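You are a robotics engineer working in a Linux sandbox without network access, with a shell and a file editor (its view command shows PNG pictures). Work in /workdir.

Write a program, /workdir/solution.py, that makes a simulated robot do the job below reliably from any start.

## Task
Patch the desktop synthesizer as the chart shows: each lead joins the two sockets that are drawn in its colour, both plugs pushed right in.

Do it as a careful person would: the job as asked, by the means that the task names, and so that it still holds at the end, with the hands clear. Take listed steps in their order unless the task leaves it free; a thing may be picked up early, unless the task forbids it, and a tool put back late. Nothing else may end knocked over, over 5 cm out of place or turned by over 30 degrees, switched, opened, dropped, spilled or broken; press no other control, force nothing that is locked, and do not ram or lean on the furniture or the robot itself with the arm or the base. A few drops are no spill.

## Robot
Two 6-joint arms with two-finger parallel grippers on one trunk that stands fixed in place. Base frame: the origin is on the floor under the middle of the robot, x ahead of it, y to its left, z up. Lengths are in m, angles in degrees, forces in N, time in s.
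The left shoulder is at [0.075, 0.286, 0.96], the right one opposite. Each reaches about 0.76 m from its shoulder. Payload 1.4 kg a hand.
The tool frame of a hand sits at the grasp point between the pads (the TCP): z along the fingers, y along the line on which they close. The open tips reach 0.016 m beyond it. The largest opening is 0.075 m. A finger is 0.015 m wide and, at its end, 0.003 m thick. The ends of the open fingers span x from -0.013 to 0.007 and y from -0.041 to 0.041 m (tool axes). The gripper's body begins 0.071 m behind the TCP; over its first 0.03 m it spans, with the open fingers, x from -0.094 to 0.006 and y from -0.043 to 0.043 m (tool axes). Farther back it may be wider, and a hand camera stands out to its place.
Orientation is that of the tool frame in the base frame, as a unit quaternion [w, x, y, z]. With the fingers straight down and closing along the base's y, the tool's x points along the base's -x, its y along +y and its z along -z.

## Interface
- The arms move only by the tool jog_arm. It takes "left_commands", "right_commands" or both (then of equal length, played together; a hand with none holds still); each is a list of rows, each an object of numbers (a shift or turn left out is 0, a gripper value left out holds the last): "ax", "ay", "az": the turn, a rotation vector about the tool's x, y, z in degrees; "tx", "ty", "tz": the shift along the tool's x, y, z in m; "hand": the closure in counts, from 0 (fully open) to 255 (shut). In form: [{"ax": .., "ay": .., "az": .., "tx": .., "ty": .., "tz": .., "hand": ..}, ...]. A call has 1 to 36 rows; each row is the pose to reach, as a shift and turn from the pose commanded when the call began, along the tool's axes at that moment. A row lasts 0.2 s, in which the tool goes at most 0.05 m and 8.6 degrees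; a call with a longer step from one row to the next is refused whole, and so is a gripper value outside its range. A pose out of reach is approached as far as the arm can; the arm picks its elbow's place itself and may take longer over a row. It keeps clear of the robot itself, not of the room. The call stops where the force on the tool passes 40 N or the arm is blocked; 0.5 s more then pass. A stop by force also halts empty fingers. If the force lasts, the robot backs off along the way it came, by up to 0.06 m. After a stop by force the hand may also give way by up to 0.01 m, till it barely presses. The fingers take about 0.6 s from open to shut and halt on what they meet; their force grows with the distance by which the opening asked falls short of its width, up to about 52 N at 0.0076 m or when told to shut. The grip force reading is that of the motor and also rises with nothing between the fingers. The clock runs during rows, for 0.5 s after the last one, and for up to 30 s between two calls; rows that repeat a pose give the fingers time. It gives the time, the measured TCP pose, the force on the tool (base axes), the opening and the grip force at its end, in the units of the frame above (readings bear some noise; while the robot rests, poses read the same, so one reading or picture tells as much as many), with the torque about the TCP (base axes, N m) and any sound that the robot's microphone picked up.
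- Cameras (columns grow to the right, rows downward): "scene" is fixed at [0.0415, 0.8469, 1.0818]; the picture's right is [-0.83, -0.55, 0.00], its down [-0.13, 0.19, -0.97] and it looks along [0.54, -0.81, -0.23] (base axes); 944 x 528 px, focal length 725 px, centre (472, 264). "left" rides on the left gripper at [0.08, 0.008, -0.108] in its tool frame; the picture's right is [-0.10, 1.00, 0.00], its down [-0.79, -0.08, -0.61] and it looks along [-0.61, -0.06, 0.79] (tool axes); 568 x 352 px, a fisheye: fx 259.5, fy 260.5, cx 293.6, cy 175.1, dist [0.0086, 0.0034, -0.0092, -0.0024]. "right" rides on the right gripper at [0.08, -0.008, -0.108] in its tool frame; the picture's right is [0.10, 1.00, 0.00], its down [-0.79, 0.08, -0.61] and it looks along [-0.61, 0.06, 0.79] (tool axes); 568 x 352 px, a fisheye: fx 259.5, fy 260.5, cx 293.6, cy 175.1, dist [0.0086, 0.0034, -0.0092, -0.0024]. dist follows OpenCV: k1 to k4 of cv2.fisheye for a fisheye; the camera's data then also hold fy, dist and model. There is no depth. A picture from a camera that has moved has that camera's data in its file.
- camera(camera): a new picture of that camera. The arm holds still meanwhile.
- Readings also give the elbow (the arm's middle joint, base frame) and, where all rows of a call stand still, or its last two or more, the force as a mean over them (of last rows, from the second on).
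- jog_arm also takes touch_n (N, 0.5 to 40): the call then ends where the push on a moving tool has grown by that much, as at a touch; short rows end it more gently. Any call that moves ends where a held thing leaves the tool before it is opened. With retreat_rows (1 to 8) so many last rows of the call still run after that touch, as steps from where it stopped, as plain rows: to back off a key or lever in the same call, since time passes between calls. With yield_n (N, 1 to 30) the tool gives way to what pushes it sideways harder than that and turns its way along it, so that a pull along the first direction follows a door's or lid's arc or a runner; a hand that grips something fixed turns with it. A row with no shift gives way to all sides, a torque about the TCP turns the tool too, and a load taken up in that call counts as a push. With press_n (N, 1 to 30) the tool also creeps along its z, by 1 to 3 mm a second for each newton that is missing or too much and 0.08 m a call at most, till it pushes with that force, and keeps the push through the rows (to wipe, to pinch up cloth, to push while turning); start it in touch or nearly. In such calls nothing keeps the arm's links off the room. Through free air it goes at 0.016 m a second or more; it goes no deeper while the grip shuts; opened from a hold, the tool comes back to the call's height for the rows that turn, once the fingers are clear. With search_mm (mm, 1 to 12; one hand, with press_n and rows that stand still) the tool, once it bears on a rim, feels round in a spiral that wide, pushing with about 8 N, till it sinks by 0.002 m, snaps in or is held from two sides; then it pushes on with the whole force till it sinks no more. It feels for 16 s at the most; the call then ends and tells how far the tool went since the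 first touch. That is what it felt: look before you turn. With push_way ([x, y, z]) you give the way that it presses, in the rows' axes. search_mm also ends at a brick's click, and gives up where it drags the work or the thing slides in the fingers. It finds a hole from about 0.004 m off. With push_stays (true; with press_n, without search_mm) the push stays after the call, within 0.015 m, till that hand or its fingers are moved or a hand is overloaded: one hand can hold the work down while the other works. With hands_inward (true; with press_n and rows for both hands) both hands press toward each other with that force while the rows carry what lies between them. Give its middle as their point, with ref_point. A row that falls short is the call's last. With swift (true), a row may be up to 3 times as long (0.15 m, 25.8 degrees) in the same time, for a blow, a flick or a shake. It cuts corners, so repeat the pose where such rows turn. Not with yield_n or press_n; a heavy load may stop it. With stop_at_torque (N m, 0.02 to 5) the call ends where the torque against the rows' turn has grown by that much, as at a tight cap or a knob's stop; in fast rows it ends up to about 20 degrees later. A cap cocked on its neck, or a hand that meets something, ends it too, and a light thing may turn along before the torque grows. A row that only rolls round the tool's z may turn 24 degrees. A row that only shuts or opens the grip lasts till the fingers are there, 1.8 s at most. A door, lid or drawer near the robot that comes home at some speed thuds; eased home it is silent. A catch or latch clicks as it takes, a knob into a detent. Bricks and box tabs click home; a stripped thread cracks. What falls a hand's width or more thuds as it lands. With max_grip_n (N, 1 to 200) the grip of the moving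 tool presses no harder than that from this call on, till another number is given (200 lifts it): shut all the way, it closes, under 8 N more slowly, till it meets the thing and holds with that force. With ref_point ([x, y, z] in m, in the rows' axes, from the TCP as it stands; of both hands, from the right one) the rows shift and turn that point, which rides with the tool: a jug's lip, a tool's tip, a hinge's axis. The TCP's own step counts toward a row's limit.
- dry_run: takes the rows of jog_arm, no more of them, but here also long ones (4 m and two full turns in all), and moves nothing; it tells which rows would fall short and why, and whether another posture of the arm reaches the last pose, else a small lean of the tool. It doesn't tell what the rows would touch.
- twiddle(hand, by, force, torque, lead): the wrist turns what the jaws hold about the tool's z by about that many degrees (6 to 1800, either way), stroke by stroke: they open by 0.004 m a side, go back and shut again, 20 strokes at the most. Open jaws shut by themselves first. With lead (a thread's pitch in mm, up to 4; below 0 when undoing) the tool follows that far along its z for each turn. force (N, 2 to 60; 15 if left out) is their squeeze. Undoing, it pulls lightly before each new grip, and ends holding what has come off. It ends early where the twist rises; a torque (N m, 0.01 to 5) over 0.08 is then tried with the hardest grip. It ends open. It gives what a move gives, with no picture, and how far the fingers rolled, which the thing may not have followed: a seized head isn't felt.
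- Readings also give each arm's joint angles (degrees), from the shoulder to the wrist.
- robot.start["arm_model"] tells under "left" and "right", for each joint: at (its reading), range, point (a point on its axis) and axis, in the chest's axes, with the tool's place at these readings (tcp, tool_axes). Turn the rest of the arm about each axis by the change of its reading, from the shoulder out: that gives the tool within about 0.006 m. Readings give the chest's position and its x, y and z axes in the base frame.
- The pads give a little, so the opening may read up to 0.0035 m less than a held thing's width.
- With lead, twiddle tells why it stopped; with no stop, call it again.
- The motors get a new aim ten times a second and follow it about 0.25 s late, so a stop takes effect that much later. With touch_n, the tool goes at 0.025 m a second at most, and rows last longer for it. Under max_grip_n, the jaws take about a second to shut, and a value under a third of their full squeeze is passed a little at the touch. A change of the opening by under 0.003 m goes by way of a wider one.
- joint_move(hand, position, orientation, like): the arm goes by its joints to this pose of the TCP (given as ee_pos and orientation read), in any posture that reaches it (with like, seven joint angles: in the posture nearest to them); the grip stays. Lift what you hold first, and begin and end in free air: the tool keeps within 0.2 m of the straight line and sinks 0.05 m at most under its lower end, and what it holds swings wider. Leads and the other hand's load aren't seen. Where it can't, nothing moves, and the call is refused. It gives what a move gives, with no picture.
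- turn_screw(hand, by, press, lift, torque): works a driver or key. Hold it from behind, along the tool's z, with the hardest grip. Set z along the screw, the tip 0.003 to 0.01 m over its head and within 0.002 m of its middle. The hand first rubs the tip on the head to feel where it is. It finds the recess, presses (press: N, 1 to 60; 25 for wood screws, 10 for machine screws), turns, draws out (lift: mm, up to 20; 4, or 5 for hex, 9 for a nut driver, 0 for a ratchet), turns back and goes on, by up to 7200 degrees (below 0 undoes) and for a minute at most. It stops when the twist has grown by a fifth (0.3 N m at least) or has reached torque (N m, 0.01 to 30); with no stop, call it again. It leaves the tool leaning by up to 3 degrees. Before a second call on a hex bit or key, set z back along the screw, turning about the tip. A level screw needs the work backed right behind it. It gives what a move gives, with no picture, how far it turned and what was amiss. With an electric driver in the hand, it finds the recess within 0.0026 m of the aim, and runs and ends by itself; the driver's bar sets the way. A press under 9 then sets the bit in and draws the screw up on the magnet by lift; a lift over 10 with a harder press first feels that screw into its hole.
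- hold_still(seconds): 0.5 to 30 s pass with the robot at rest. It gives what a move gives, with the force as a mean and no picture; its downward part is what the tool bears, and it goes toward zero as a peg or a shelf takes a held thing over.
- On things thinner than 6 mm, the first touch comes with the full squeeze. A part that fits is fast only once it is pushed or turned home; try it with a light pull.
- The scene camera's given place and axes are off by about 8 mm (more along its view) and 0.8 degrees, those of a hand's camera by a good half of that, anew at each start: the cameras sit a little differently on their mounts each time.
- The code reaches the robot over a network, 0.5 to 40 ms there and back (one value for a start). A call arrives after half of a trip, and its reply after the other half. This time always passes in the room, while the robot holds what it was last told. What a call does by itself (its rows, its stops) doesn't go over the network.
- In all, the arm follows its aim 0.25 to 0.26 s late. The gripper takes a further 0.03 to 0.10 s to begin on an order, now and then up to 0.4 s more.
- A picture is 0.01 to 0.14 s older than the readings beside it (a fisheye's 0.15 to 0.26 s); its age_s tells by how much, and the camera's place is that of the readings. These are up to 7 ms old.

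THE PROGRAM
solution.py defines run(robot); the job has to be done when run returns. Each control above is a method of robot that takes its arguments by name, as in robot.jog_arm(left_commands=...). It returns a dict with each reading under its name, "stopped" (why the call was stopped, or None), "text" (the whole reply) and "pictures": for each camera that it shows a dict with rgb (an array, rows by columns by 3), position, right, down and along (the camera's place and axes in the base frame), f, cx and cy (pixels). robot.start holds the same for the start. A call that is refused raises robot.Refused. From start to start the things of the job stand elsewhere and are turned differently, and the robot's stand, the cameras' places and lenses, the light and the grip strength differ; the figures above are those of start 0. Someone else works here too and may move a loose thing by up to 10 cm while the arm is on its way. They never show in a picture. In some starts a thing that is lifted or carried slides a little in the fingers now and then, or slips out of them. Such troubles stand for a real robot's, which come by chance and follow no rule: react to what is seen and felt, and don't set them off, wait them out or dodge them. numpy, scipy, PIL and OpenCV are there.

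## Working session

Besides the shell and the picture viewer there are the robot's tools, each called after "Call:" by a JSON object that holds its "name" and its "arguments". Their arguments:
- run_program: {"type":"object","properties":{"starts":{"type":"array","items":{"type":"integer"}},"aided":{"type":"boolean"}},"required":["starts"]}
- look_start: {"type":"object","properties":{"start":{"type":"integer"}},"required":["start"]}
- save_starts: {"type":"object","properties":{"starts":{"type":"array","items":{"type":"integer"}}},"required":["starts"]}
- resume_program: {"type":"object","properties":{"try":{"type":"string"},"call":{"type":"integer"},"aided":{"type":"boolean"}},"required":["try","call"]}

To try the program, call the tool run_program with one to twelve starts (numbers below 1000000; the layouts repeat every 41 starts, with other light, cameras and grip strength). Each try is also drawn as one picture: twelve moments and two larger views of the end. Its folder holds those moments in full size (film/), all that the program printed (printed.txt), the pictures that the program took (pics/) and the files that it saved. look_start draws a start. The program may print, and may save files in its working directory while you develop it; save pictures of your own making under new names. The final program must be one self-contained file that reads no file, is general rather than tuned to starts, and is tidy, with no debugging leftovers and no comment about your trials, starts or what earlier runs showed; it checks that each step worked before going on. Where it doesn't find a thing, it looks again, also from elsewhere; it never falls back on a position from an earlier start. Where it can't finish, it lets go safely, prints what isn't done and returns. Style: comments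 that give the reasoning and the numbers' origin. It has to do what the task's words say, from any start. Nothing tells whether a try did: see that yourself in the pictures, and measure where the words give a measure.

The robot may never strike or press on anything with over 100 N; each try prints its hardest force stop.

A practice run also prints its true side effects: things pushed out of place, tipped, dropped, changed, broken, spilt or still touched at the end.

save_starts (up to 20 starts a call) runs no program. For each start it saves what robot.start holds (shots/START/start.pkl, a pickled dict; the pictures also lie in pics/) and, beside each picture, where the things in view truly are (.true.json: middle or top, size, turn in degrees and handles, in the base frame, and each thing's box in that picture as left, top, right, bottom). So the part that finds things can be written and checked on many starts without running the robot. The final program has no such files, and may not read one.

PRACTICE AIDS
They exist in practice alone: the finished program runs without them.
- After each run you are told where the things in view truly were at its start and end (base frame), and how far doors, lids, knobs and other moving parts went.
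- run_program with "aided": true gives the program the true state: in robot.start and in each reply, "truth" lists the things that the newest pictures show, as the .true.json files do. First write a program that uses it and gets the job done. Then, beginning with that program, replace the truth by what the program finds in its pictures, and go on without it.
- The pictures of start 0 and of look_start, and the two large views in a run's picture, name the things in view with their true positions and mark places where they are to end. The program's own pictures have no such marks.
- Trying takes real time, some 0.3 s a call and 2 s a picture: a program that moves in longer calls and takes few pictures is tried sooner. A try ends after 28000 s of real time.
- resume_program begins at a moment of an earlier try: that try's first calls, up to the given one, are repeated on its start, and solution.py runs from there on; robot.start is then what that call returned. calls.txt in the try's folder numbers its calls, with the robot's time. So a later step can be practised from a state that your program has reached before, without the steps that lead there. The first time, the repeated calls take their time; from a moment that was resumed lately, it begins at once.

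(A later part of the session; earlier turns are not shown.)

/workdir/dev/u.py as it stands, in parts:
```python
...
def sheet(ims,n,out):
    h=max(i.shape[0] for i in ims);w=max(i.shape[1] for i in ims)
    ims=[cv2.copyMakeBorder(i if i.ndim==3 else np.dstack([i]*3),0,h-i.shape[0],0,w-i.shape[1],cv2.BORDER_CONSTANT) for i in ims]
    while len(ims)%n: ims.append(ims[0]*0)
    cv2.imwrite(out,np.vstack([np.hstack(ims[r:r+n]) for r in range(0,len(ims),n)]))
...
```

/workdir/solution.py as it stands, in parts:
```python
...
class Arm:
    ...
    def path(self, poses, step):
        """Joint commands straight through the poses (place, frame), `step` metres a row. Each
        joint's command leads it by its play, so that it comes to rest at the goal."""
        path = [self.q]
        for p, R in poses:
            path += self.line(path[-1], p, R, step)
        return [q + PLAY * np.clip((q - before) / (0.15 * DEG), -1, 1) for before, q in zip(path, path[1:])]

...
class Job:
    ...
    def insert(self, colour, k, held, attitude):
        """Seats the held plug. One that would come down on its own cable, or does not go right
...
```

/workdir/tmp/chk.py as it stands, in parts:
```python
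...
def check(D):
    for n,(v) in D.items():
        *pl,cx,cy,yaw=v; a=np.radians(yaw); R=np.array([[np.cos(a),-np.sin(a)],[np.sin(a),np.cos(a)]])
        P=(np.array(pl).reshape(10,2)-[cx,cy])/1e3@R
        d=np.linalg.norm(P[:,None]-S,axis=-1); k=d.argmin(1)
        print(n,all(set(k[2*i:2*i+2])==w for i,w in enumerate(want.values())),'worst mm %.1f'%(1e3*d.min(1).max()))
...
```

Call:
{"name": "run_program", "arguments": {"starts": [165,125,128,131,132,136,139,140,174,146,152,179]}}

```text
start 165: the program ran to its end; ended at 1226 s after 889 calls; force stops 0; side effects: none; picture: runs/068_start165/film.png
truly, at the start (base frame, m): red patch lead middle [0.394, -0.141, 0.743]; red patch plug middle [0.216, -0.143, 0.745], turned -85.0 degrees; red patch plug middle [0.572, -0.139, 0.745], turned 95.0 degrees; blue patch lead middle [0.395, -0.185, 0.743]; blue patch plug middle [0.217, -0.185, 0.745], turned -85.0 degrees; blue patch plug middle [0.573, -0.185, 0.745], turned 94.0 degrees; green patch lead middle [0.395, -0.21, 0.743]; green patch plug middle [0.217, -0.21, 0.745], turned -84.0 degrees; green patch plug middle [0.573, -0.21, 0.745], turned 94.0 degrees; yellow patch lead middle [0.395, -0.235, 0.743]; yellow patch plug middle [0.217, -0.235, 0.745], turned -84.0 degrees; yellow patch plug middle [0.573, -0.235, 0.745], turned 95.0 degrees; purple patch lead middle [0.395, -0.26, 0.743]; purple patch plug middle [0.217, -0.26, 0.745], turned -84.0 degrees; purple patch plug middle [0.573, -0.26, 0.745], turned 95.0 degrees; desktop synthesizer middle [0.396, 0.298, 0.767], turned -68.0 degrees
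truly, at the end (base frame, m): red patch lead middle [0.36, 0.409, 0.823]; red patch plug middle [0.368, 0.387, 0.794], turned 61.0 degrees; red patch plug middle [0.33, 0.331, 0.794], turned 0.0 degrees; blue patch lead middle [0.446, 0.203, 0.815]; blue patch plug middle [0.437, 0.215, 0.794], turned -22.0 degrees; blue patch plug middle [0.371, 0.228, 0.794], turned 125.0 degrees; green patch lead middle [0.393, 0.334, 0.842]; green patch plug middle [0.41, 0.284, 0.794], turned -65.0 degrees; green patch plug middle [0.344, 0.297, 0.794], turned -169.0 degrees; yellow patch lead middle [0.442, 0.214, 0.821]; yellow patch plug middle [0.423, 0.249, 0.794], turned 110.0 degrees; yellow patch plug middle [0.385, 0.194, 0.794], turned 43.0 degrees; purple patch lead middle [0.351, 0.458, 0.836]; purple patch plug middle [0.302, 0.4, 0.794], turned -5.0 degrees; purple patch plug middle [0.355, 0.421, 0.794], turned 63.0 degrees; desktop synthesizer middle [0.395, 0.298, 0.767], turned -68.0 degrees
Done: all five leads are patched as the chart shows.

start 125: the program ran to its end; ended at 1241 s after 884 calls; force stops 0; side effects: none; picture: runs/068_start125/film.png
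truly, at the start (base frame, m): red patch lead middle [0.517, -0.058, 0.743]; red patch plug middle [0.346, -0.006, 0.745], turned -102.0 degrees; red patch plug middle [0.687, -0.109, 0.745], turned 77.0 degrees; blue patch lead middle [0.545, -0.185, 0.743]; blue patch plug middle [0.367, -0.185, 0.745], turned -85.0 degrees; blue patch plug middle [0.723, -0.185, 0.745], turned 94.0 degrees; green patch lead middle [0.545, -0.21, 0.743]; green patch plug middle [0.367, -0.21, 0.745], turned -84.0 degrees; green patch plug middle [0.723, -0.21, 0.745], turned 94.0 degrees; yellow patch lead middle [0.545, -0.235, 0.743]; yellow patch plug middle [0.367, -0.235, 0.745], turned -84.0 degrees; yellow patch plug middle [0.723, -0.235, 0.745], turned 95.0 degrees; purple patch lead middle [0.545, -0.26, 0.743]; purple patch plug middle [0.367, -0.26, 0.745], turned -84.0 degrees; purple patch plug middle [0.723, -0.26, 0.745], turned 95.0 degrees; desktop synthesizer middle [0.558, 0.255, 0.767], turned -86.0 degrees
truly, at the end (base frame, m): red patch lead middle [0.562, 0.354, 0.813]; red patch plug middle [0.56, 0.348, 0.794], turned 45.0 degrees; red patch plug middle [0.506, 0.308, 0.794], turned -127.0 degrees; blue patch lead middle [0.575, 0.147, 0.814]; blue patch plug middle [0.572, 0.164, 0.794], turned -85.0 degrees; blue patch plug middle [0.513, 0.197, 0.794], turned 136.0 degrees; green patch lead middle [0.572, 0.228, 0.817]; green patch plug middle [0.567, 0.238, 0.794], turned -41.0 degrees; green patch plug middle [0.509, 0.271, 0.794], turned 132.0 degrees; yellow patch lead middle [0.585, 0.166, 0.828]; yellow patch plug middle [0.516, 0.16, 0.794], turned -86.0 degrees; yellow patch plug middle [0.57, 0.201, 0.794], turned 138.0 degrees;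 purple patch lead middle [0.54, 0.351, 0.818]; purple patch plug middle [0.557, 0.385, 0.794], turned -84.0 degrees; purple patch plug middle [0.501, 0.382, 0.794], turned 139.0 degrees; desktop synthesizer middle [0.558, 0.256, 0.767], turned -86.0 degrees
Done: all five leads are patched as the chart shows.

start 128: the program ran to its end; ended at 1158 s after 833 calls; force stops 0; side effects: none; picture: runs/068_start128/film.png
truly, at the start (base frame, m): red patch lead middle [0.449, -0.035, 0.743]; red patch plug middle [0.279, -0.086, 0.745], turned -69.0 degrees; red patch plug middle [0.62, 0.016, 0.745], turned 111.0 degrees; blue patch lead middle [0.414, -0.142, 0.743]; blue patch plug middle [0.238, -0.171, 0.745], turned -76.0 degrees; blue patch plug middle [0.589, -0.112, 0.745], turned 103.0 degrees; green patch lead middle [0.445, -0.21, 0.743]; green patch plug middle [0.267, -0.21, 0.745], turned -84.0 degrees; green patch plug middle [0.623, -0.21, 0.745], turned 94.0 degrees; yellow patch lead middle [0.445, -0.235, 0.743]; yellow patch plug middle [0.267, -0.235, 0.745], turned -84.0 degrees; yellow patch plug middle [0.623, -0.235, 0.745], turned 95.0 degrees; purple patch lead middle [0.445, -0.26, 0.743]; purple patch plug middle [0.267, -0.26, 0.745], turned -84.0 degrees; purple patch plug middle [0.623, -0.26, 0.745], turned 95.0 degrees; desktop synthesizer middle [0.427, 0.277, 0.767], turned -109.0 degrees
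truly, at the end (base frame, m): red patch lead middle [0.482, 0.361, 0.83]; red patch plug middle [0.465, 0.362, 0.794], turned -19.0 degrees; red patch plug middle [0.4, 0.346, 0.794], turned -53.0 degrees; blue patch lead middle [0.4, 0.168, 0.817]; blue patch plug middle [0.404, 0.188, 0.794], turned -128.0 degrees; blue patch plug middle [0.363, 0.241, 0.794], turned 46.0 degrees; green patch lead middle [0.431, 0.246, 0.83]; green patch plug middle [0.428, 0.257, 0.794], turned -109.0 degrees; green patch plug middle [0.388, 0.311, 0.794], turned 136.0 degrees; yellow patch lead middle [0.406, 0.178, 0.821]; yellow patch plug middle [0.351, 0.206, 0.794], turned -19.0 degrees; yellow patch plug middle [0.416, 0.222, 0.794], turned 25.0 degrees; purple patch lead middle [0.496, 0.383, 0.824]; purple patch plug middle [0.478, 0.397, 0.794], turned -109.0 degrees; purple patch plug middle [0.425, 0.416, 0.794], turned -102.0 degrees; desktop synthesizer middle [0.427, 0.277, 0.767], turned -109.0 degrees
Done: all five leads are patched as the chart shows.

start 131: the program ran to its end; ended at 1159 s after 832 calls; force stops 0; side effects: none; picture: runs/068_start131/film.png
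truly, at the start (base frame, m): red patch lead middle [0.463, -0.06, 0.743]; red patch plug middle [0.285, -0.067, 0.745], turned -83.0 degrees; red patch plug middle [0.641, -0.052, 0.745], turned 97.0 degrees; blue patch lead middle [0.495, -0.114, 0.743]; blue patch plug middle [0.319, -0.143, 0.745], turned -76.0 degrees; blue patch plug middle [0.67, -0.084, 0.745], turned 103.0 degrees; green patch lead middle [0.46, -0.16, 0.743]; green patch plug middle [0.283, -0.179, 0.745], turned -79.0 degrees; green patch plug middle [0.637, -0.141, 0.745], turned 99.0 degrees; yellow patch lead middle [0.495, -0.235, 0.743]; yellow patch plug middle [0.317, -0.235, 0.745], turned -84.0 degrees; yellow patch plug middle [0.673, -0.235, 0.745], turned 95.0 degrees; purple patch lead middle [0.495, -0.26, 0.743]; purple patch plug middle [0.317, -0.26, 0.745], turned -84.0 degrees; purple patch plug middle [0.673, -0.26, 0.745], turned 95.0 degrees; desktop synthesizer middle [0.519, 0.236, 0.767], turned -75.0 degrees
truly, at the end (base frame, m): red patch lead middle [0.511, 0.283, 0.814]; red patch plug middle [0.502, 0.327, 0.794], turned 19.0 degrees; red patch plug middle [0.457, 0.277, 0.794], turned 106.0 degrees; blue patch lead middle [0.551, 0.145, 0.817]; blue patch plug middle [0.55, 0.149, 0.794], turned 14.0 degrees; blue patch plug middle [0.486, 0.17, 0.794], turned 147.0 degrees; green patch lead middle [0.538, 0.215, 0.846]; green patch plug middle [0.531, 0.22, 0.794], turned -52.0 degrees; green patch plug middle [0.467, 0.241, 0.794], turned 99.0 degrees; yellow patch lead middle [0.563, 0.172, 0.84]; yellow patch plug middle [0.495, 0.134, 0.794], turned -61.0 degrees; yellow patch plug middle [0.54, 0.184, 0.794], turned 102.0 degrees; purple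 patch lead middle [0.51, 0.374, 0.817]; purple patch plug middle [0.492, 0.363, 0.794], turned 15.0 degrees; purple patch plug middle [0.438, 0.349, 0.794], turned -159.0 degrees; desktop synthesizer middle [0.518, 0.236, 0.767], turned -75.0 degrees
Done: all five leads are patched as the chart shows.

start 132: the program ran to its end; ended at 1240 s after 883 calls; force stops 0; side effects: none; picture: runs/068_start132/film.png
truly, at the start (base frame, m): red patch lead middle [0.482, -0.104, 0.743]; red patch plug middle [0.308, -0.065, 0.745], turned -98.0 degrees; red patch plug middle [0.656, -0.143, 0.745], turned 82.0 degrees; blue patch lead middle [0.482, -0.179, 0.743]; blue patch plug middle [0.304, -0.179, 0.745], turned -86.0 degrees; blue patch plug middle [0.66, -0.179, 0.745], turned 94.0 degrees; green patch lead middle [0.462, -0.206, 0.743]; green patch plug middle [0.284, -0.207, 0.745], turned -85.0 degrees; green patch plug middle [0.64, -0.206, 0.745], turned 93.0 degrees; yellow patch lead middle [0.495, -0.235, 0.743]; yellow patch plug middle [0.317, -0.235, 0.745], turned -84.0 degrees; yellow patch plug middle [0.673, -0.235, 0.745], turned 95.0 degrees; purple patch lead middle [0.495, -0.26, 0.743]; purple patch plug middle [0.317, -0.26, 0.745], turned -84.0 degrees; purple patch plug middle [0.673, -0.26, 0.745], turned 95.0 degrees; desktop synthesizer middle [0.541, 0.28, 0.767], turned -87.0 degrees
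truly, at the end (base frame, m): red patch lead middle [0.54, 0.328, 0.813]; red patch plug middle [0.543, 0.374, 0.794], turned 6.0 degrees; red patch plug middle [0.489, 0.334, 0.794], turned 96.0 degrees; blue patch lead middle [0.524, 0.201, 0.812]; blue patch plug middle [0.552, 0.189, 0.794], turned 43.0 degrees; blue patch plug middle [0.494, 0.223, 0.794], turned -179.0 degrees; green patch lead middle [0.564, 0.256, 0.842]; green patch plug middle [0.549, 0.263, 0.794], turned -39.0 degrees; green patch plug middle [0.491, 0.297, 0.794], turned 43.0 degrees; yellow patch lead middle [0.569, 0.221, 0.831]; yellow patch plug middle [0.496, 0.186, 0.794], turned -86.0 degrees; yellow patch plug middle [0.55, 0.226, 0.794], turned 136.0 degrees; purple patch lead middle [0.559, 0.43, 0.825]; purple patch plug middle [0.541, 0.41, 0.794], turned 46.0 degrees; purple patch plug middle [0.485, 0.408, 0.794], turned -80.0 degrees; desktop synthesizer middle [0.54, 0.281, 0.767], turned -87.0 degrees
Done: all five leads are patched as the chart shows.

start 136: the program ran to its end; ended at 1259 s after 884 calls; force stops 0; side effects: none; picture: runs/068_start136/film.png
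truly, at the start (base frame, m): red patch lead middle [0.534, -0.086, 0.743]; red patch plug middle [0.362, -0.041, 0.745], turned -100.0 degrees; red patch plug middle [0.707, -0.13, 0.745], turned 80.0 degrees; blue patch lead middle [0.53, -0.167, 0.743]; blue patch plug middle [0.353, -0.154, 0.745], turned -90.0 degrees; blue patch plug middle [0.708, -0.179, 0.745], turned 90.0 degrees; green patch lead middle [0.545, -0.21, 0.743]; green patch plug middle [0.367, -0.21, 0.745], turned -84.0 degrees; green patch plug middle [0.723, -0.21, 0.745], turned 94.0 degrees; yellow patch lead middle [0.545, -0.235, 0.743]; yellow patch plug middle [0.367, -0.235, 0.745], turned -84.0 degrees; yellow patch plug middle [0.723, -0.235, 0.745], turned 95.0 degrees; purple patch lead middle [0.545, -0.26, 0.743]; purple patch plug middle [0.367, -0.26, 0.745], turned -84.0 degrees; purple patch plug middle [0.723, -0.26, 0.745], turned 95.0 degrees; desktop synthesizer middle [0.515, 0.252, 0.767], turned -85.0 degrees
truly, at the end (base frame, m): red patch lead middle [0.512, 0.301, 0.814]; red patch plug middle [0.514, 0.346, 0.794], turned 10.0 degrees; red patch plug middle [0.462, 0.304, 0.794], turned 96.0 degrees; blue patch lead middle [0.504, 0.207, 0.814]; blue patch plug middle [0.531, 0.161, 0.794], turned -1.0 degrees; blue patch plug middle [0.472, 0.193, 0.794], turned -93.0 degrees; green patch lead middle [0.533, 0.23, 0.839]; green patch plug middle [0.524, 0.235, 0.794], turned -58.0 degrees; green patch plug middle [0.465, 0.267, 0.794], turned 88.0 degrees; yellow patch lead middle [0.539, 0.203, 0.851]; yellow patch plug middle [0.475, 0.156, 0.794], turned -84.0 degrees; yellow patch plug middle [0.528, 0.198, 0.794], turned 138.0 degrees; purple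 patch lead middle [0.533, 0.393, 0.821]; purple patch plug middle [0.511, 0.382, 0.794], turned 3.0 degrees; purple patch plug middle [0.455, 0.378, 0.794], turned -77.0 degrees; desktop synthesizer middle [0.515, 0.253, 0.767], turned -85.0 degrees
Done: all five leads are patched as the chart shows.

start 139: the program ran to its end; ended at 1062 s after 771 calls; force stops 0; side effects: none; picture: runs/068_start139/film.png
truly, at the start (base frame, m): red patch lead middle [0.512, -0.08, 0.743]; red patch plug middle [0.334, -0.077, 0.745], turned -86.0 degrees; red patch plug middle [0.69, -0.083, 0.745], turned 93.0 degrees; blue patch lead middle [0.515, -0.039, 0.743]; blue patch plug middle [0.337, -0.044, 0.745], turned -84.0 degrees; blue patch plug middle [0.693, -0.033, 0.745], turned 96.0 degrees; green patch lead middle [0.539, -0.153, 0.743]; green patch plug middle [0.361, -0.151, 0.745], turned -86.0 degrees; green patch plug middle [0.717, -0.156, 0.745], turned 92.0 degrees; yellow patch lead middle [0.545, -0.185, 0.743]; yellow patch plug middle [0.367, -0.185, 0.745], turned -84.0 degrees; yellow patch plug middle [0.723, -0.185, 0.745], turned 95.0 degrees; purple patch lead middle [0.545, -0.21, 0.743]; purple patch plug middle [0.367, -0.21, 0.745], turned -84.0 degrees; purple patch plug middle [0.723, -0.21, 0.745], turned 95.0 degrees; desktop synthesizer middle [0.527, 0.325, 0.767], turned -107.0 degrees
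truly, at the end (base frame, m): red patch lead middle [0.546, 0.37, 0.815]; red patch plug middle [0.561, 0.411, 0.794], turned -13.0 degrees; red patch plug middle [0.496, 0.392, 0.794], turned 74.0 degrees; blue patch lead middle [0.517, 0.221, 0.814]; blue patch plug middle [0.508, 0.234, 0.794], turned -18.0 degrees; blue patch plug middle [0.464, 0.286, 0.794], turned 70.0 degrees; green patch lead middle [0.533, 0.304, 0.842]; green patch plug middle [0.529, 0.305, 0.794], turned -19.0 degrees; green patch plug middle [0.486, 0.356, 0.794], turned 107.0 degrees; yellow patch lead middle [0.492, 0.267, 0.82]; yellow patch plug middle [0.454, 0.25, 0.794], turned -17.0 degrees; yellow patch plug middle [0.519, 0.269, 0.794], turned -107.0 degrees; purple patch lead middle [0.591, 0.441, 0.821]; purple patch plug middle [0.571, 0.447, 0.794], turned -17.0 degrees; purple patch plug middle [0.517, 0.463, 0.794], turned 169.0 degrees; desktop synthesizer middle [0.526, 0.325, 0.767], turned -107.0 degrees
Done: all five leads are patched as the chart shows.

start 140: the program ran to its end; ended at 1156 s after 831 calls; force stops 0; side effects: none; picture: runs/068_start140/film.png
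truly, at the start (base frame, m): red patch lead middle [0.519, -0.14, 0.743]; red patch plug middle [0.343, -0.119, 0.745], turned -92.0 degrees; red patch plug middle [0.696, -0.16, 0.745], turned 88.0 degrees; blue patch lead middle [0.513, -0.198, 0.743]; blue patch plug middle [0.336, -0.206, 0.745], turned -83.0 degrees; blue patch plug middle [0.691, -0.191, 0.745], turned 96.0 degrees; green patch lead middle [0.539, -0.248, 0.743]; green patch plug middle [0.361, -0.246, 0.745], turned -86.0 degrees; green patch plug middle [0.717, -0.25, 0.745], turned 93.0 degrees; yellow patch lead middle [0.545, -0.285, 0.743]; yellow patch plug middle [0.367, -0.285, 0.745], turned -84.0 degrees; yellow patch plug middle [0.723, -0.285, 0.745], turned 95.0 degrees; purple patch lead middle [0.518, -0.315, 0.743]; purple patch plug middle [0.34, -0.314, 0.745], turned -86.0 degrees; purple patch plug middle [0.696, -0.316, 0.745], turned 94.0 degrees; desktop synthesizer middle [0.533, 0.271, 0.767], turned -95.0 degrees
truly, at the end (base frame, m): red patch lead middle [0.562, 0.362, 0.83]; red patch plug middle [0.549, 0.363, 0.794], turned -7.0 degrees; red patch plug middle [0.489, 0.331, 0.794], turned -87.0 degrees; blue patch lead middle [0.553, 0.179, 0.823]; blue patch plug middle [0.532, 0.179, 0.794], turned -94.0 degrees; blue patch plug middle [0.48, 0.22, 0.794], turned 81.0 degrees; green patch lead middle [0.542, 0.248, 0.861]; green patch plug middle [0.539, 0.252, 0.794], turned -97.0 degrees; green patch plug middle [0.486, 0.294, 0.794], turned 122.0 degrees; yellow patch lead middle [0.549, 0.179, 0.826]; yellow patch plug middle [0.477, 0.183, 0.794], turned -5.0 degrees; yellow patch plug middle [0.536, 0.215, 0.794], turned 40.0 degrees; purple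 patch lead middle [0.536, 0.4, 0.83]; purple patch plug middle [0.552, 0.4, 0.794], turned -7.0 degrees; purple patch plug middle [0.496, 0.405, 0.794], turned 134.0 degrees; desktop synthesizer middle [0.532, 0.271, 0.767], turned -95.0 degrees
Done: all five leads are patched as the chart shows.

start 174: the program ran to its end; ended at 984 s after 736 calls; force stops 0; side effects: none; picture: runs/068_start174/film.png
truly, at the start (base frame, m): red patch lead middle [0.416, 0.007, 0.744]; red patch plug middle [0.244, -0.031, 0.745], turned -84.0 degrees; red patch plug middle [0.589, 0.049, 0.745], turned 104.0 degrees; blue patch lead middle [0.438, -0.058, 0.743]; blue patch plug middle [0.261, -0.076, 0.745], turned -80.0 degrees; blue patch plug middle [0.615, -0.04, 0.745], turned 100.0 degrees; green patch lead middle [0.421, 0.021, 0.743]; green patch plug middle [0.245, 0.028, 0.745], turned -80.0 degrees; green patch plug middle [0.598, 0.007, 0.745], turned 95.0 degrees; yellow patch lead middle [0.433, -0.118, 0.743]; yellow patch plug middle [0.255, -0.107, 0.745], turned -89.0 degrees; yellow patch plug middle [0.611, -0.129, 0.745], turned 91.0 degrees; purple patch lead middle [0.415, -0.164, 0.743]; purple patch plug middle [0.237, -0.167, 0.745], turned -85.0 degrees; purple patch plug middle [0.593, -0.162, 0.745], turned 95.0 degrees; desktop synthesizer middle [0.442, 0.421, 0.767], turned -85.0 degrees
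truly, at the end (base frame, m): red patch lead middle [0.442, 0.471, 0.815]; red patch plug middle [0.441, 0.514, 0.794], turned 9.0 degrees; red patch plug middle [0.389, 0.472, 0.794], turned 115.0 degrees; blue patch lead middle [0.475, 0.352, 0.816]; blue patch plug middle [0.459, 0.33, 0.794], turned 6.0 degrees; blue patch plug middle [0.4, 0.362, 0.794], turned 86.0 degrees; green patch lead middle [0.451, 0.404, 0.819]; green patch plug middle [0.452, 0.404, 0.794], turned 3.0 degrees; green patch plug middle [0.392, 0.435, 0.794], turned 154.0 degrees; yellow patch lead middle [0.48, 0.354, 0.831]; yellow patch plug middle [0.403, 0.325, 0.794], turned 43.0 degrees; yellow patch plug middle [0.455, 0.367, 0.794], turned 93.0 degrees; purple patch lead middle [0.46, 0.544, 0.821]; purple patch plug middle [0.438, 0.551, 0.794], turned -85.0 degrees; purple patch plug middle [0.382, 0.546, 0.794], turned -79.0 degrees; desktop synthesizer middle [0.442, 0.421, 0.767], turned -85.0 degrees
Done: all five leads are patched as the chart shows.

start 146: the program ran to its end; ended at 1151 s after 815 calls; force stops 0; side effects: none; picture: runs/068_start146/film.png
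truly, at the start (base frame, m): red patch lead middle [0.519, -0.194, 0.743]; red patch plug middle [0.342, -0.203, 0.745], turned -82.0 degrees; red patch plug middle [0.697, -0.185, 0.745], turned 97.0 degrees; blue patch lead middle [0.513, -0.137, 0.743]; blue patch plug middle [0.338, -0.168, 0.745], turned -75.0 degrees; blue patch plug middle [0.688, -0.105, 0.745], turned 104.0 degrees; green patch lead middle [0.545, -0.26, 0.743]; green patch plug middle [0.367, -0.26, 0.745], turned -84.0 degrees; green patch plug middle [0.723, -0.26, 0.745], turned 94.0 degrees; yellow patch lead middle [0.545, -0.285, 0.743]; yellow patch plug middle [0.367, -0.285, 0.745], turned -84.0 degrees; yellow patch plug middle [0.723, -0.285, 0.745], turned 95.0 degrees; purple patch lead middle [0.545, -0.31, 0.743]; purple patch plug middle [0.367, -0.31, 0.745], turned -84.0 degrees; purple patch plug middle [0.723, -0.31, 0.745], turned 95.0 degrees; desktop synthesizer middle [0.526, 0.203, 0.767], turned -77.0 degrees
truly, at the end (base frame, m): red patch lead middle [0.524, 0.242, 0.816]; red patch plug middle [0.513, 0.295, 0.794], turned -25.0 degrees; red patch plug middle [0.466, 0.247, 0.794], turned 62.0 degrees; blue patch lead middle [0.562, 0.108, 0.818]; blue patch plug middle [0.553, 0.115, 0.794], turned 13.0 degrees; blue patch plug middle [0.49, 0.139, 0.794], turned 101.0 degrees; green patch lead middle [0.54, 0.179, 0.829]; green patch plug middle [0.537, 0.187, 0.794], turned 12.0 degrees; green patch plug middle [0.474, 0.211, 0.794], turned 99.0 degrees; yellow patch lead middle [0.54, 0.168, 0.847]; yellow patch plug middle [0.498, 0.103, 0.794], turned -66.0 degrees; yellow patch plug middle [0.545, 0.151, 0.794], turned 100.0 degrees; purple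 patch lead middle [0.512, 0.359, 0.826]; purple patch plug middle [0.505, 0.331, 0.794], turned 52.0 degrees; purple patch plug middle [0.45, 0.319, 0.794], turned 153.0 degrees; desktop synthesizer middle [0.525, 0.203, 0.767], turned -78.0 degrees
Done: all five leads are patched as the chart shows.

start 152: the program ran to its end; ended at 1206 s after 852 calls; force stops 0; side effects: none; picture: runs/068_start152/film.png
truly, at the start (base frame, m): red patch lead middle [0.485, -0.181, 0.744]; red patch plug middle [0.316, -0.127, 0.745], turned -98.0 degrees; red patch plug middle [0.655, -0.235, 0.745], turned 77.0 degrees; blue patch lead middle [0.492, -0.161, 0.743]; blue patch plug middle [0.316, -0.184, 0.745], turned -80.0 degrees; blue patch plug middle [0.669, -0.162, 0.745], turned 86.0 degrees; green patch lead middle [0.461, -0.297, 0.743]; green patch plug middle [0.283, -0.292, 0.745], turned -87.0 degrees; green patch plug middle [0.639, -0.303, 0.745], turned 91.0 degrees; yellow patch lead middle [0.495, -0.335, 0.743]; yellow patch plug middle [0.317, -0.335, 0.745], turned -84.0 degrees; yellow patch plug middle [0.673, -0.335, 0.745], turned 95.0 degrees; purple patch lead middle [0.495, -0.36, 0.743]; purple patch plug middle [0.317, -0.36, 0.745], turned -84.0 degrees; purple patch plug middle [0.673, -0.36, 0.745], turned 95.0 degrees; desktop synthesizer middle [0.547, 0.193, 0.767], turned -84.0 degrees
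truly, at the end (base frame, m): red patch lead middle [0.542, 0.244, 0.813]; red patch plug middle [0.545, 0.287, 0.794], turned 10.0 degrees; red patch plug middle [0.492, 0.245, 0.794], turned 162.0 degrees; blue patch lead middle [0.569, 0.092, 0.819]; blue patch plug middle [0.563, 0.103, 0.794], turned -39.0 degrees; blue patch plug middle [0.503, 0.134, 0.794], turned 134.0 degrees; green patch lead middle [0.558, 0.17, 0.829]; green patch plug middle [0.556, 0.177, 0.794], turned -39.0 degrees; green patch plug middle [0.496, 0.208, 0.794], turned 135.0 degrees; yellow patch lead middle [0.547, 0.092, 0.831]; yellow patch plug middle [0.507, 0.098, 0.794], turned -33.0 degrees; yellow patch plug middle [0.559, 0.14, 0.794], turned 139.0 degrees; purple patch lead middle [0.565, 0.323, 0.821]; purple patch plug middle [0.541, 0.324, 0.794], turned -86.0 degrees; purple patch plug middle [0.485, 0.318, 0.794], turned -31.0 degrees; desktop synthesizer middle [0.546, 0.194, 0.767], turned -84.0 degrees
Done: all five leads are patched as the chart shows.

start 179: the program ran to its end; ended at 1299 s after 947 calls; force stops 0; side effects: none; picture: runs/068_start179/film.png
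truly, at the start (base frame, m): red patch lead middle [0.445, -0.094, 0.743]; red patch plug middle [0.271, -0.056, 0.745], turned -97.0 degrees; red patch plug middle [0.619, -0.131, 0.745], turned 82.0 degrees; blue patch lead middle [0.437, -0.179, 0.743]; blue patch plug middle [0.259, -0.173, 0.745], turned -87.0 degrees; blue patch plug middle [0.615, -0.184, 0.745], turned 92.0 degrees; green patch lead middle [0.445, -0.21, 0.743]; green patch plug middle [0.267, -0.21, 0.745], turned -84.0 degrees; green patch plug middle [0.623, -0.21, 0.745], turned 94.0 degrees; yellow patch lead middle [0.445, -0.235, 0.743]; yellow patch plug middle [0.267, -0.235, 0.745], turned -84.0 degrees; yellow patch plug middle [0.623, -0.235, 0.745], turned 95.0 degrees; purple patch lead middle [0.445, -0.26, 0.743]; purple patch plug middle [0.267, -0.26, 0.745], turned -84.0 degrees; purple patch plug middle [0.623, -0.26, 0.745], turned 95.0 degrees; desktop synthesizer middle [0.403, 0.292, 0.767], turned -103.0 degrees
truly, at the end (base frame, m): red patch lead middle [0.447, 0.37, 0.833]; red patch plug middle [0.433, 0.38, 0.794], turned -12.0 degrees; red patch plug middle [0.369, 0.357, 0.794], turned -134.0 degrees; blue patch lead middle [0.383, 0.176, 0.816]; blue patch plug middle [0.39, 0.2, 0.794], turned -120.0 degrees; blue patch plug middle [0.344, 0.249, 0.794], turned 30.0 degrees; green patch lead middle [0.414, 0.259, 0.851]; green patch plug middle [0.407, 0.272, 0.794], turned -121.0 degrees; green patch plug middle [0.361, 0.321, 0.794], turned 68.0 degrees; yellow patch lead middle [0.408, 0.196, 0.844]; yellow patch plug middle [0.335, 0.213, 0.794], turned -156.0 degrees; yellow patch plug middle [0.398, 0.236, 0.794], turned 52.0 degrees; purple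 patch lead middle [0.422, 0.399, 0.814]; purple patch plug middle [0.441, 0.416, 0.794], turned -12.0 degrees; purple patch plug middle [0.386, 0.429, 0.794], turned 78.0 degrees; desktop synthesizer middle [0.403, 0.292, 0.767], turned -103.0 degrees
Done: all five leads are patched as the chart shows.
```

```bash
cd /workdir && python3 - <<'EOF'
import sys; sys.path.insert(0,'tmp')
from chk import check
check({
165:[368,387,330,331,437,215,371,228,410,284,344,297,423,249,385,194,302,400,355,421,395,298,-68],
125:[560,348,506,308,572,164,513,197,567,238,509,271,516,160,570,201,557,385,501,382,558,256,-86],
128:[465,362,400,346,404,188,363,241,428,257,388,311,351,206,416,222,478,397,425,416,427,277,-109],
131:[502,327,457,277,550,149,486,170,531,220,467,241,495,134,540,184,492,363,438,349,518,236,-75],
132:[543,374,489,334,552,189,494,223,549,263,491,297,496,186,550,226,541,410,485,408,540,281,-87],
136:[514,346,462,304,531,161,472,193,524,235,465,267,475,156,528,198,511,382,455,378,515,253,-85],
139:[561,411,496,392,508,234,464,286,529,305,486,356,454,250,519,269,571,447,517,463,526,325,-107],
140:[549,363,489,331,532,179,480,220,539,252,486,294,477,183,536,215,552,400,496,405,532,271,-95],
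174:[441,514,389,472,459,330,400,362,452,404,392,435,403,325,455,367,438,551,382,546,442,421,-85],
146:[513,295,466,247,553,115,490,139,537,187,474,211,498,103,545,151,505,331,450,319,525,203,-78],
152:[545,287,492,245,563,103,503,134,556,177,496,208,507,98,559,140,541,324,485,318,546,194,-84],
179:[433,380,369,357,390,200,344,249,407,272,361,321,335,213,398,236,441,416,386,429,403,292,-103]})
import glob,os,re
for d in sorted(glob.glob('runs/068_start*')):
    L=[l.split() for l in open(d+'/calls.txt')]
    F=sorted((int(os.path.basename(f).split('_')[0]),f) for f in glob.glob(d+'/pics/*.png'))[3:]
    s='';i=0;tok=[]
    for l in L:
        if l[3]=='camera':
            n,f=F[i];i+=1; tok.append((s,os.path.basename(f).split('_')[1][0].upper(),n)); s=''
        else: s+={'dry_run':'d','hold_still':'H'}.get(l[3],'.')
    tips=[t[2] for t in tok if re.fullmatch(r'\.{7,10}',t[0])]
    odd=[(t[1]+str(t[2]),t[0].replace('d','')) for t in tok if 'H' not in t[0] and len(t[0].replace('d',''))>=4 and t[2] not in tips]
    print(d[-3:],'tip-ups',len(tips),tips if len(tips)!=10 else '','lays',sum(t[0].count('H') for t in tok),'odd',odd)
EOF
cmp solution.py runs/068_start179/solution.py && echo same
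```

```text
165 True worst mm 2.0
125 True worst mm 1.7
128 True worst mm 2.3
131 True worst mm 1.5
132 True worst mm 1.0
136 True worst mm 1.2
139 True worst mm 2.7
140 True worst mm 2.0
174 True worst mm 2.1
146 True worst mm 2.2
152 True worst mm 1.7
179 True worst mm 2.4
125 tip-ups 10  lays 9 odd [('L98', '.....'), ('L502', '............'), ('L527', '.....')]
128 tip-ups 10  lays 9 odd [('L312', '.......'), ('L537', '....')]
131 tip-ups 10  lays 8 odd [('L317', '............')]
132 tip-ups 10  lays 10 odd [('L609', '....'), ('R745', '.....'), ('R756', '....')]
136 tip-ups 10  lays 10 odd [('L644', '.....'), ('L729', '.....')]
139 tip-ups 10  lays 8 odd [('L505', '....')]
140 tip-ups 10  lays 10 odd []
146 tip-ups 10  lays 10 odd []
152 tip-ups 10  lays 9 odd [('L763', '.....'), ('L781', '.....')]
165 tip-ups 10  lays 10 odd []
174 tip-ups 10  lays 6 odd []
179 tip-ups 10  lays 10 odd []
same
```

View /workdir/runs/068_start179/film.png

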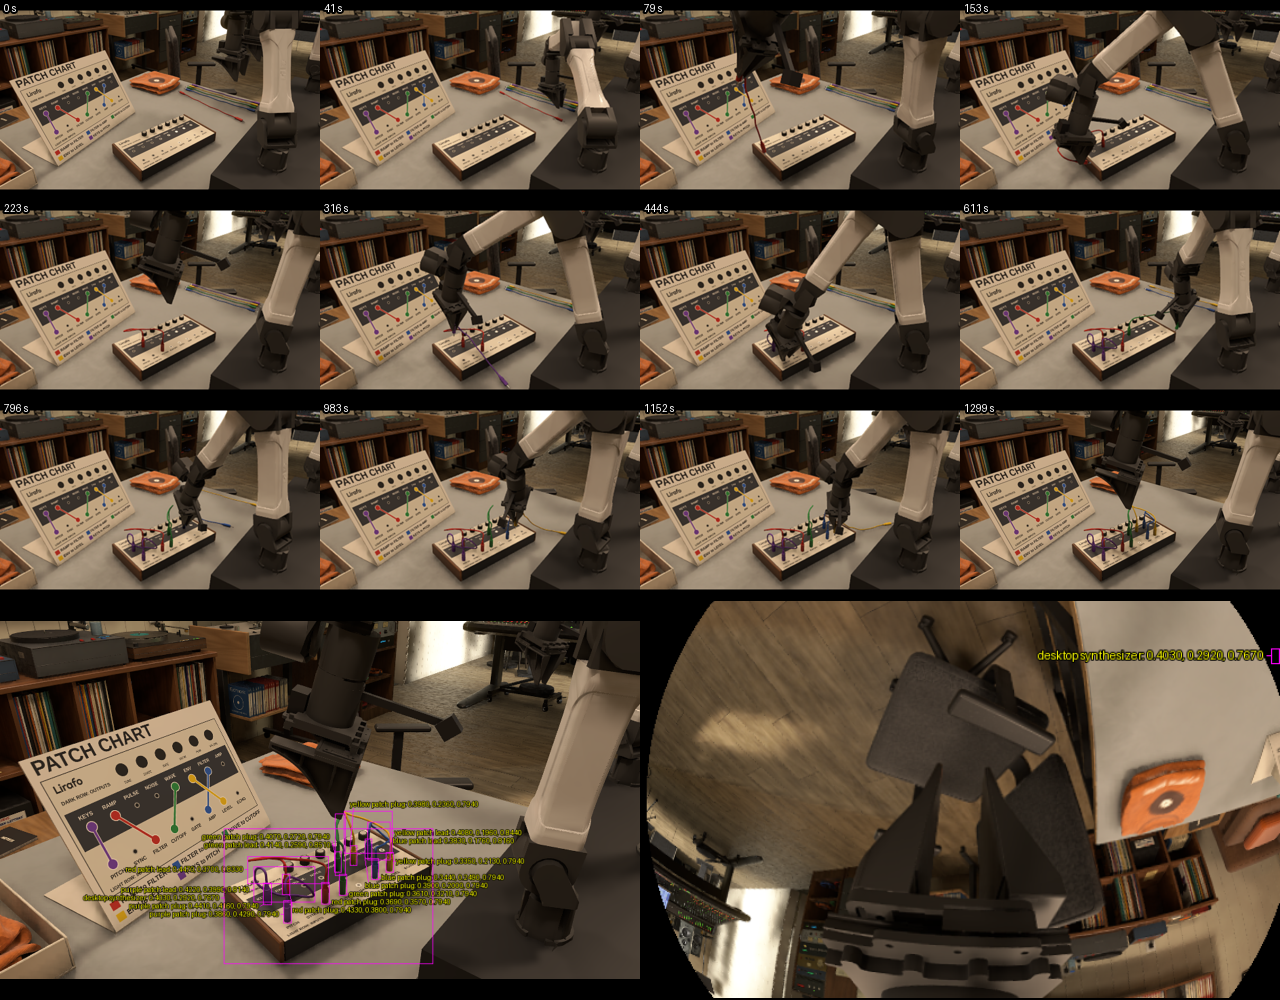

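```bash
cd /workdir/dev && python3 - <<'EOF'
import cv2,glob,os,numpy as np
from u import sheet
ims=[]
for st,n in ((125,98),(125,502),(125,527),(128,312),(131,317),(132,609),(132,745),(136,644),(139,505),(152,763)):
    F=sorted((int(os.path.basename(f).split('_')[0]),f) for f in glob.glob('/workdir/runs/068_start%d/pics/*.png'%st))
    i=[k for k,(m,f) in enumerate(F) if m==n][0]
    for m,f in F[i-2:i+1]:
        im=cv2.imread(f)[0:300,134:454]; im=cv2.resize((255*(im/255.)**.6).astype(np.uint8),None,fx=.66,fy=.66,interpolation=cv2.INTER_AREA)
        cv2.putText(im,'%d:%d'%(st,m),(4,16),0,.55,(0,255,255),1); ims.append(im)
sheet(ims,6,'/workdir/tmp/a.png')
EOF
```

```text
(no output)
```

View /workdir/tmp/a.png

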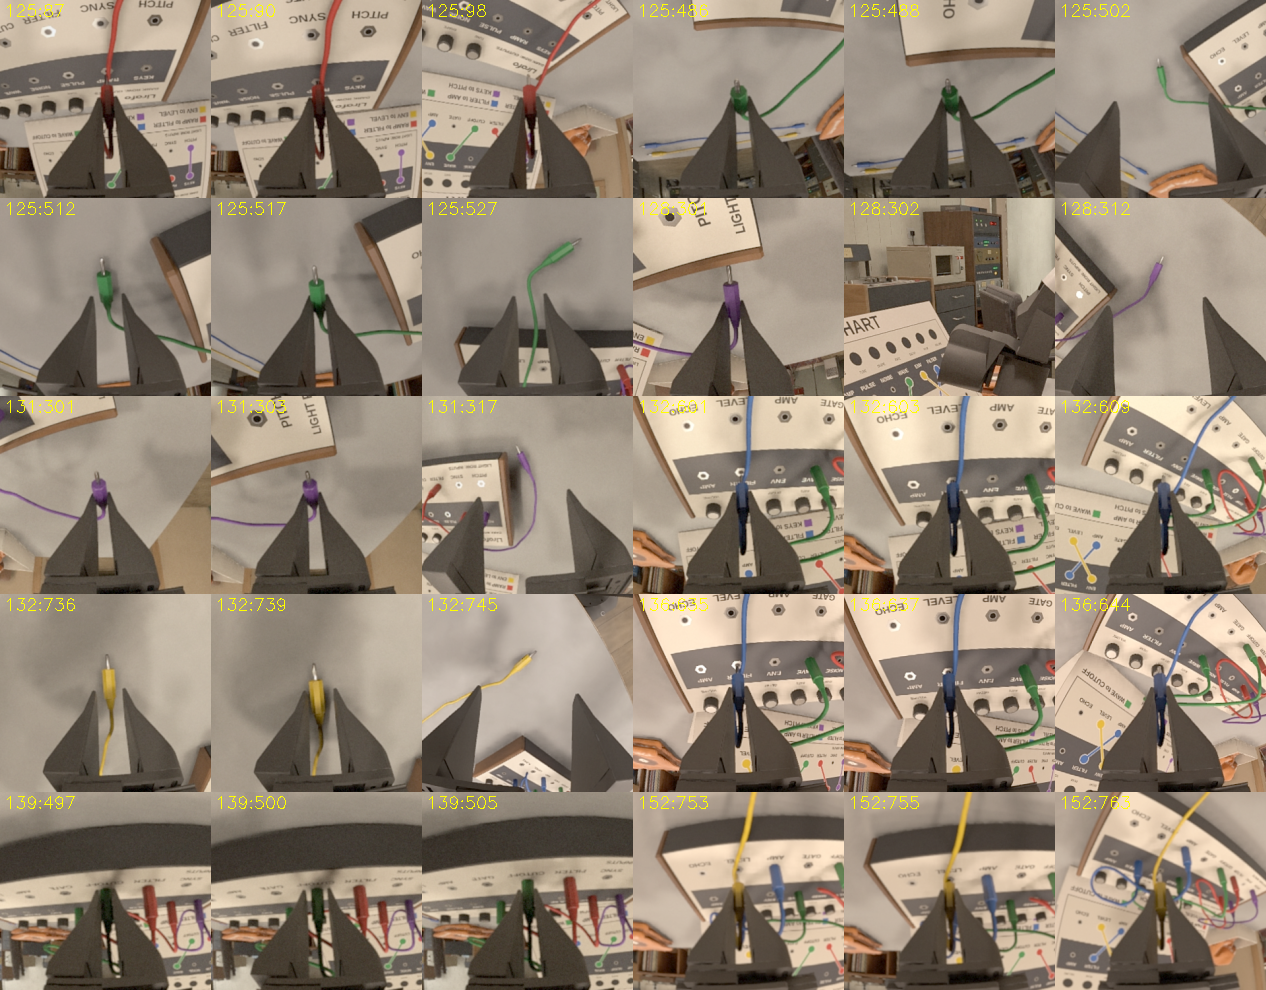

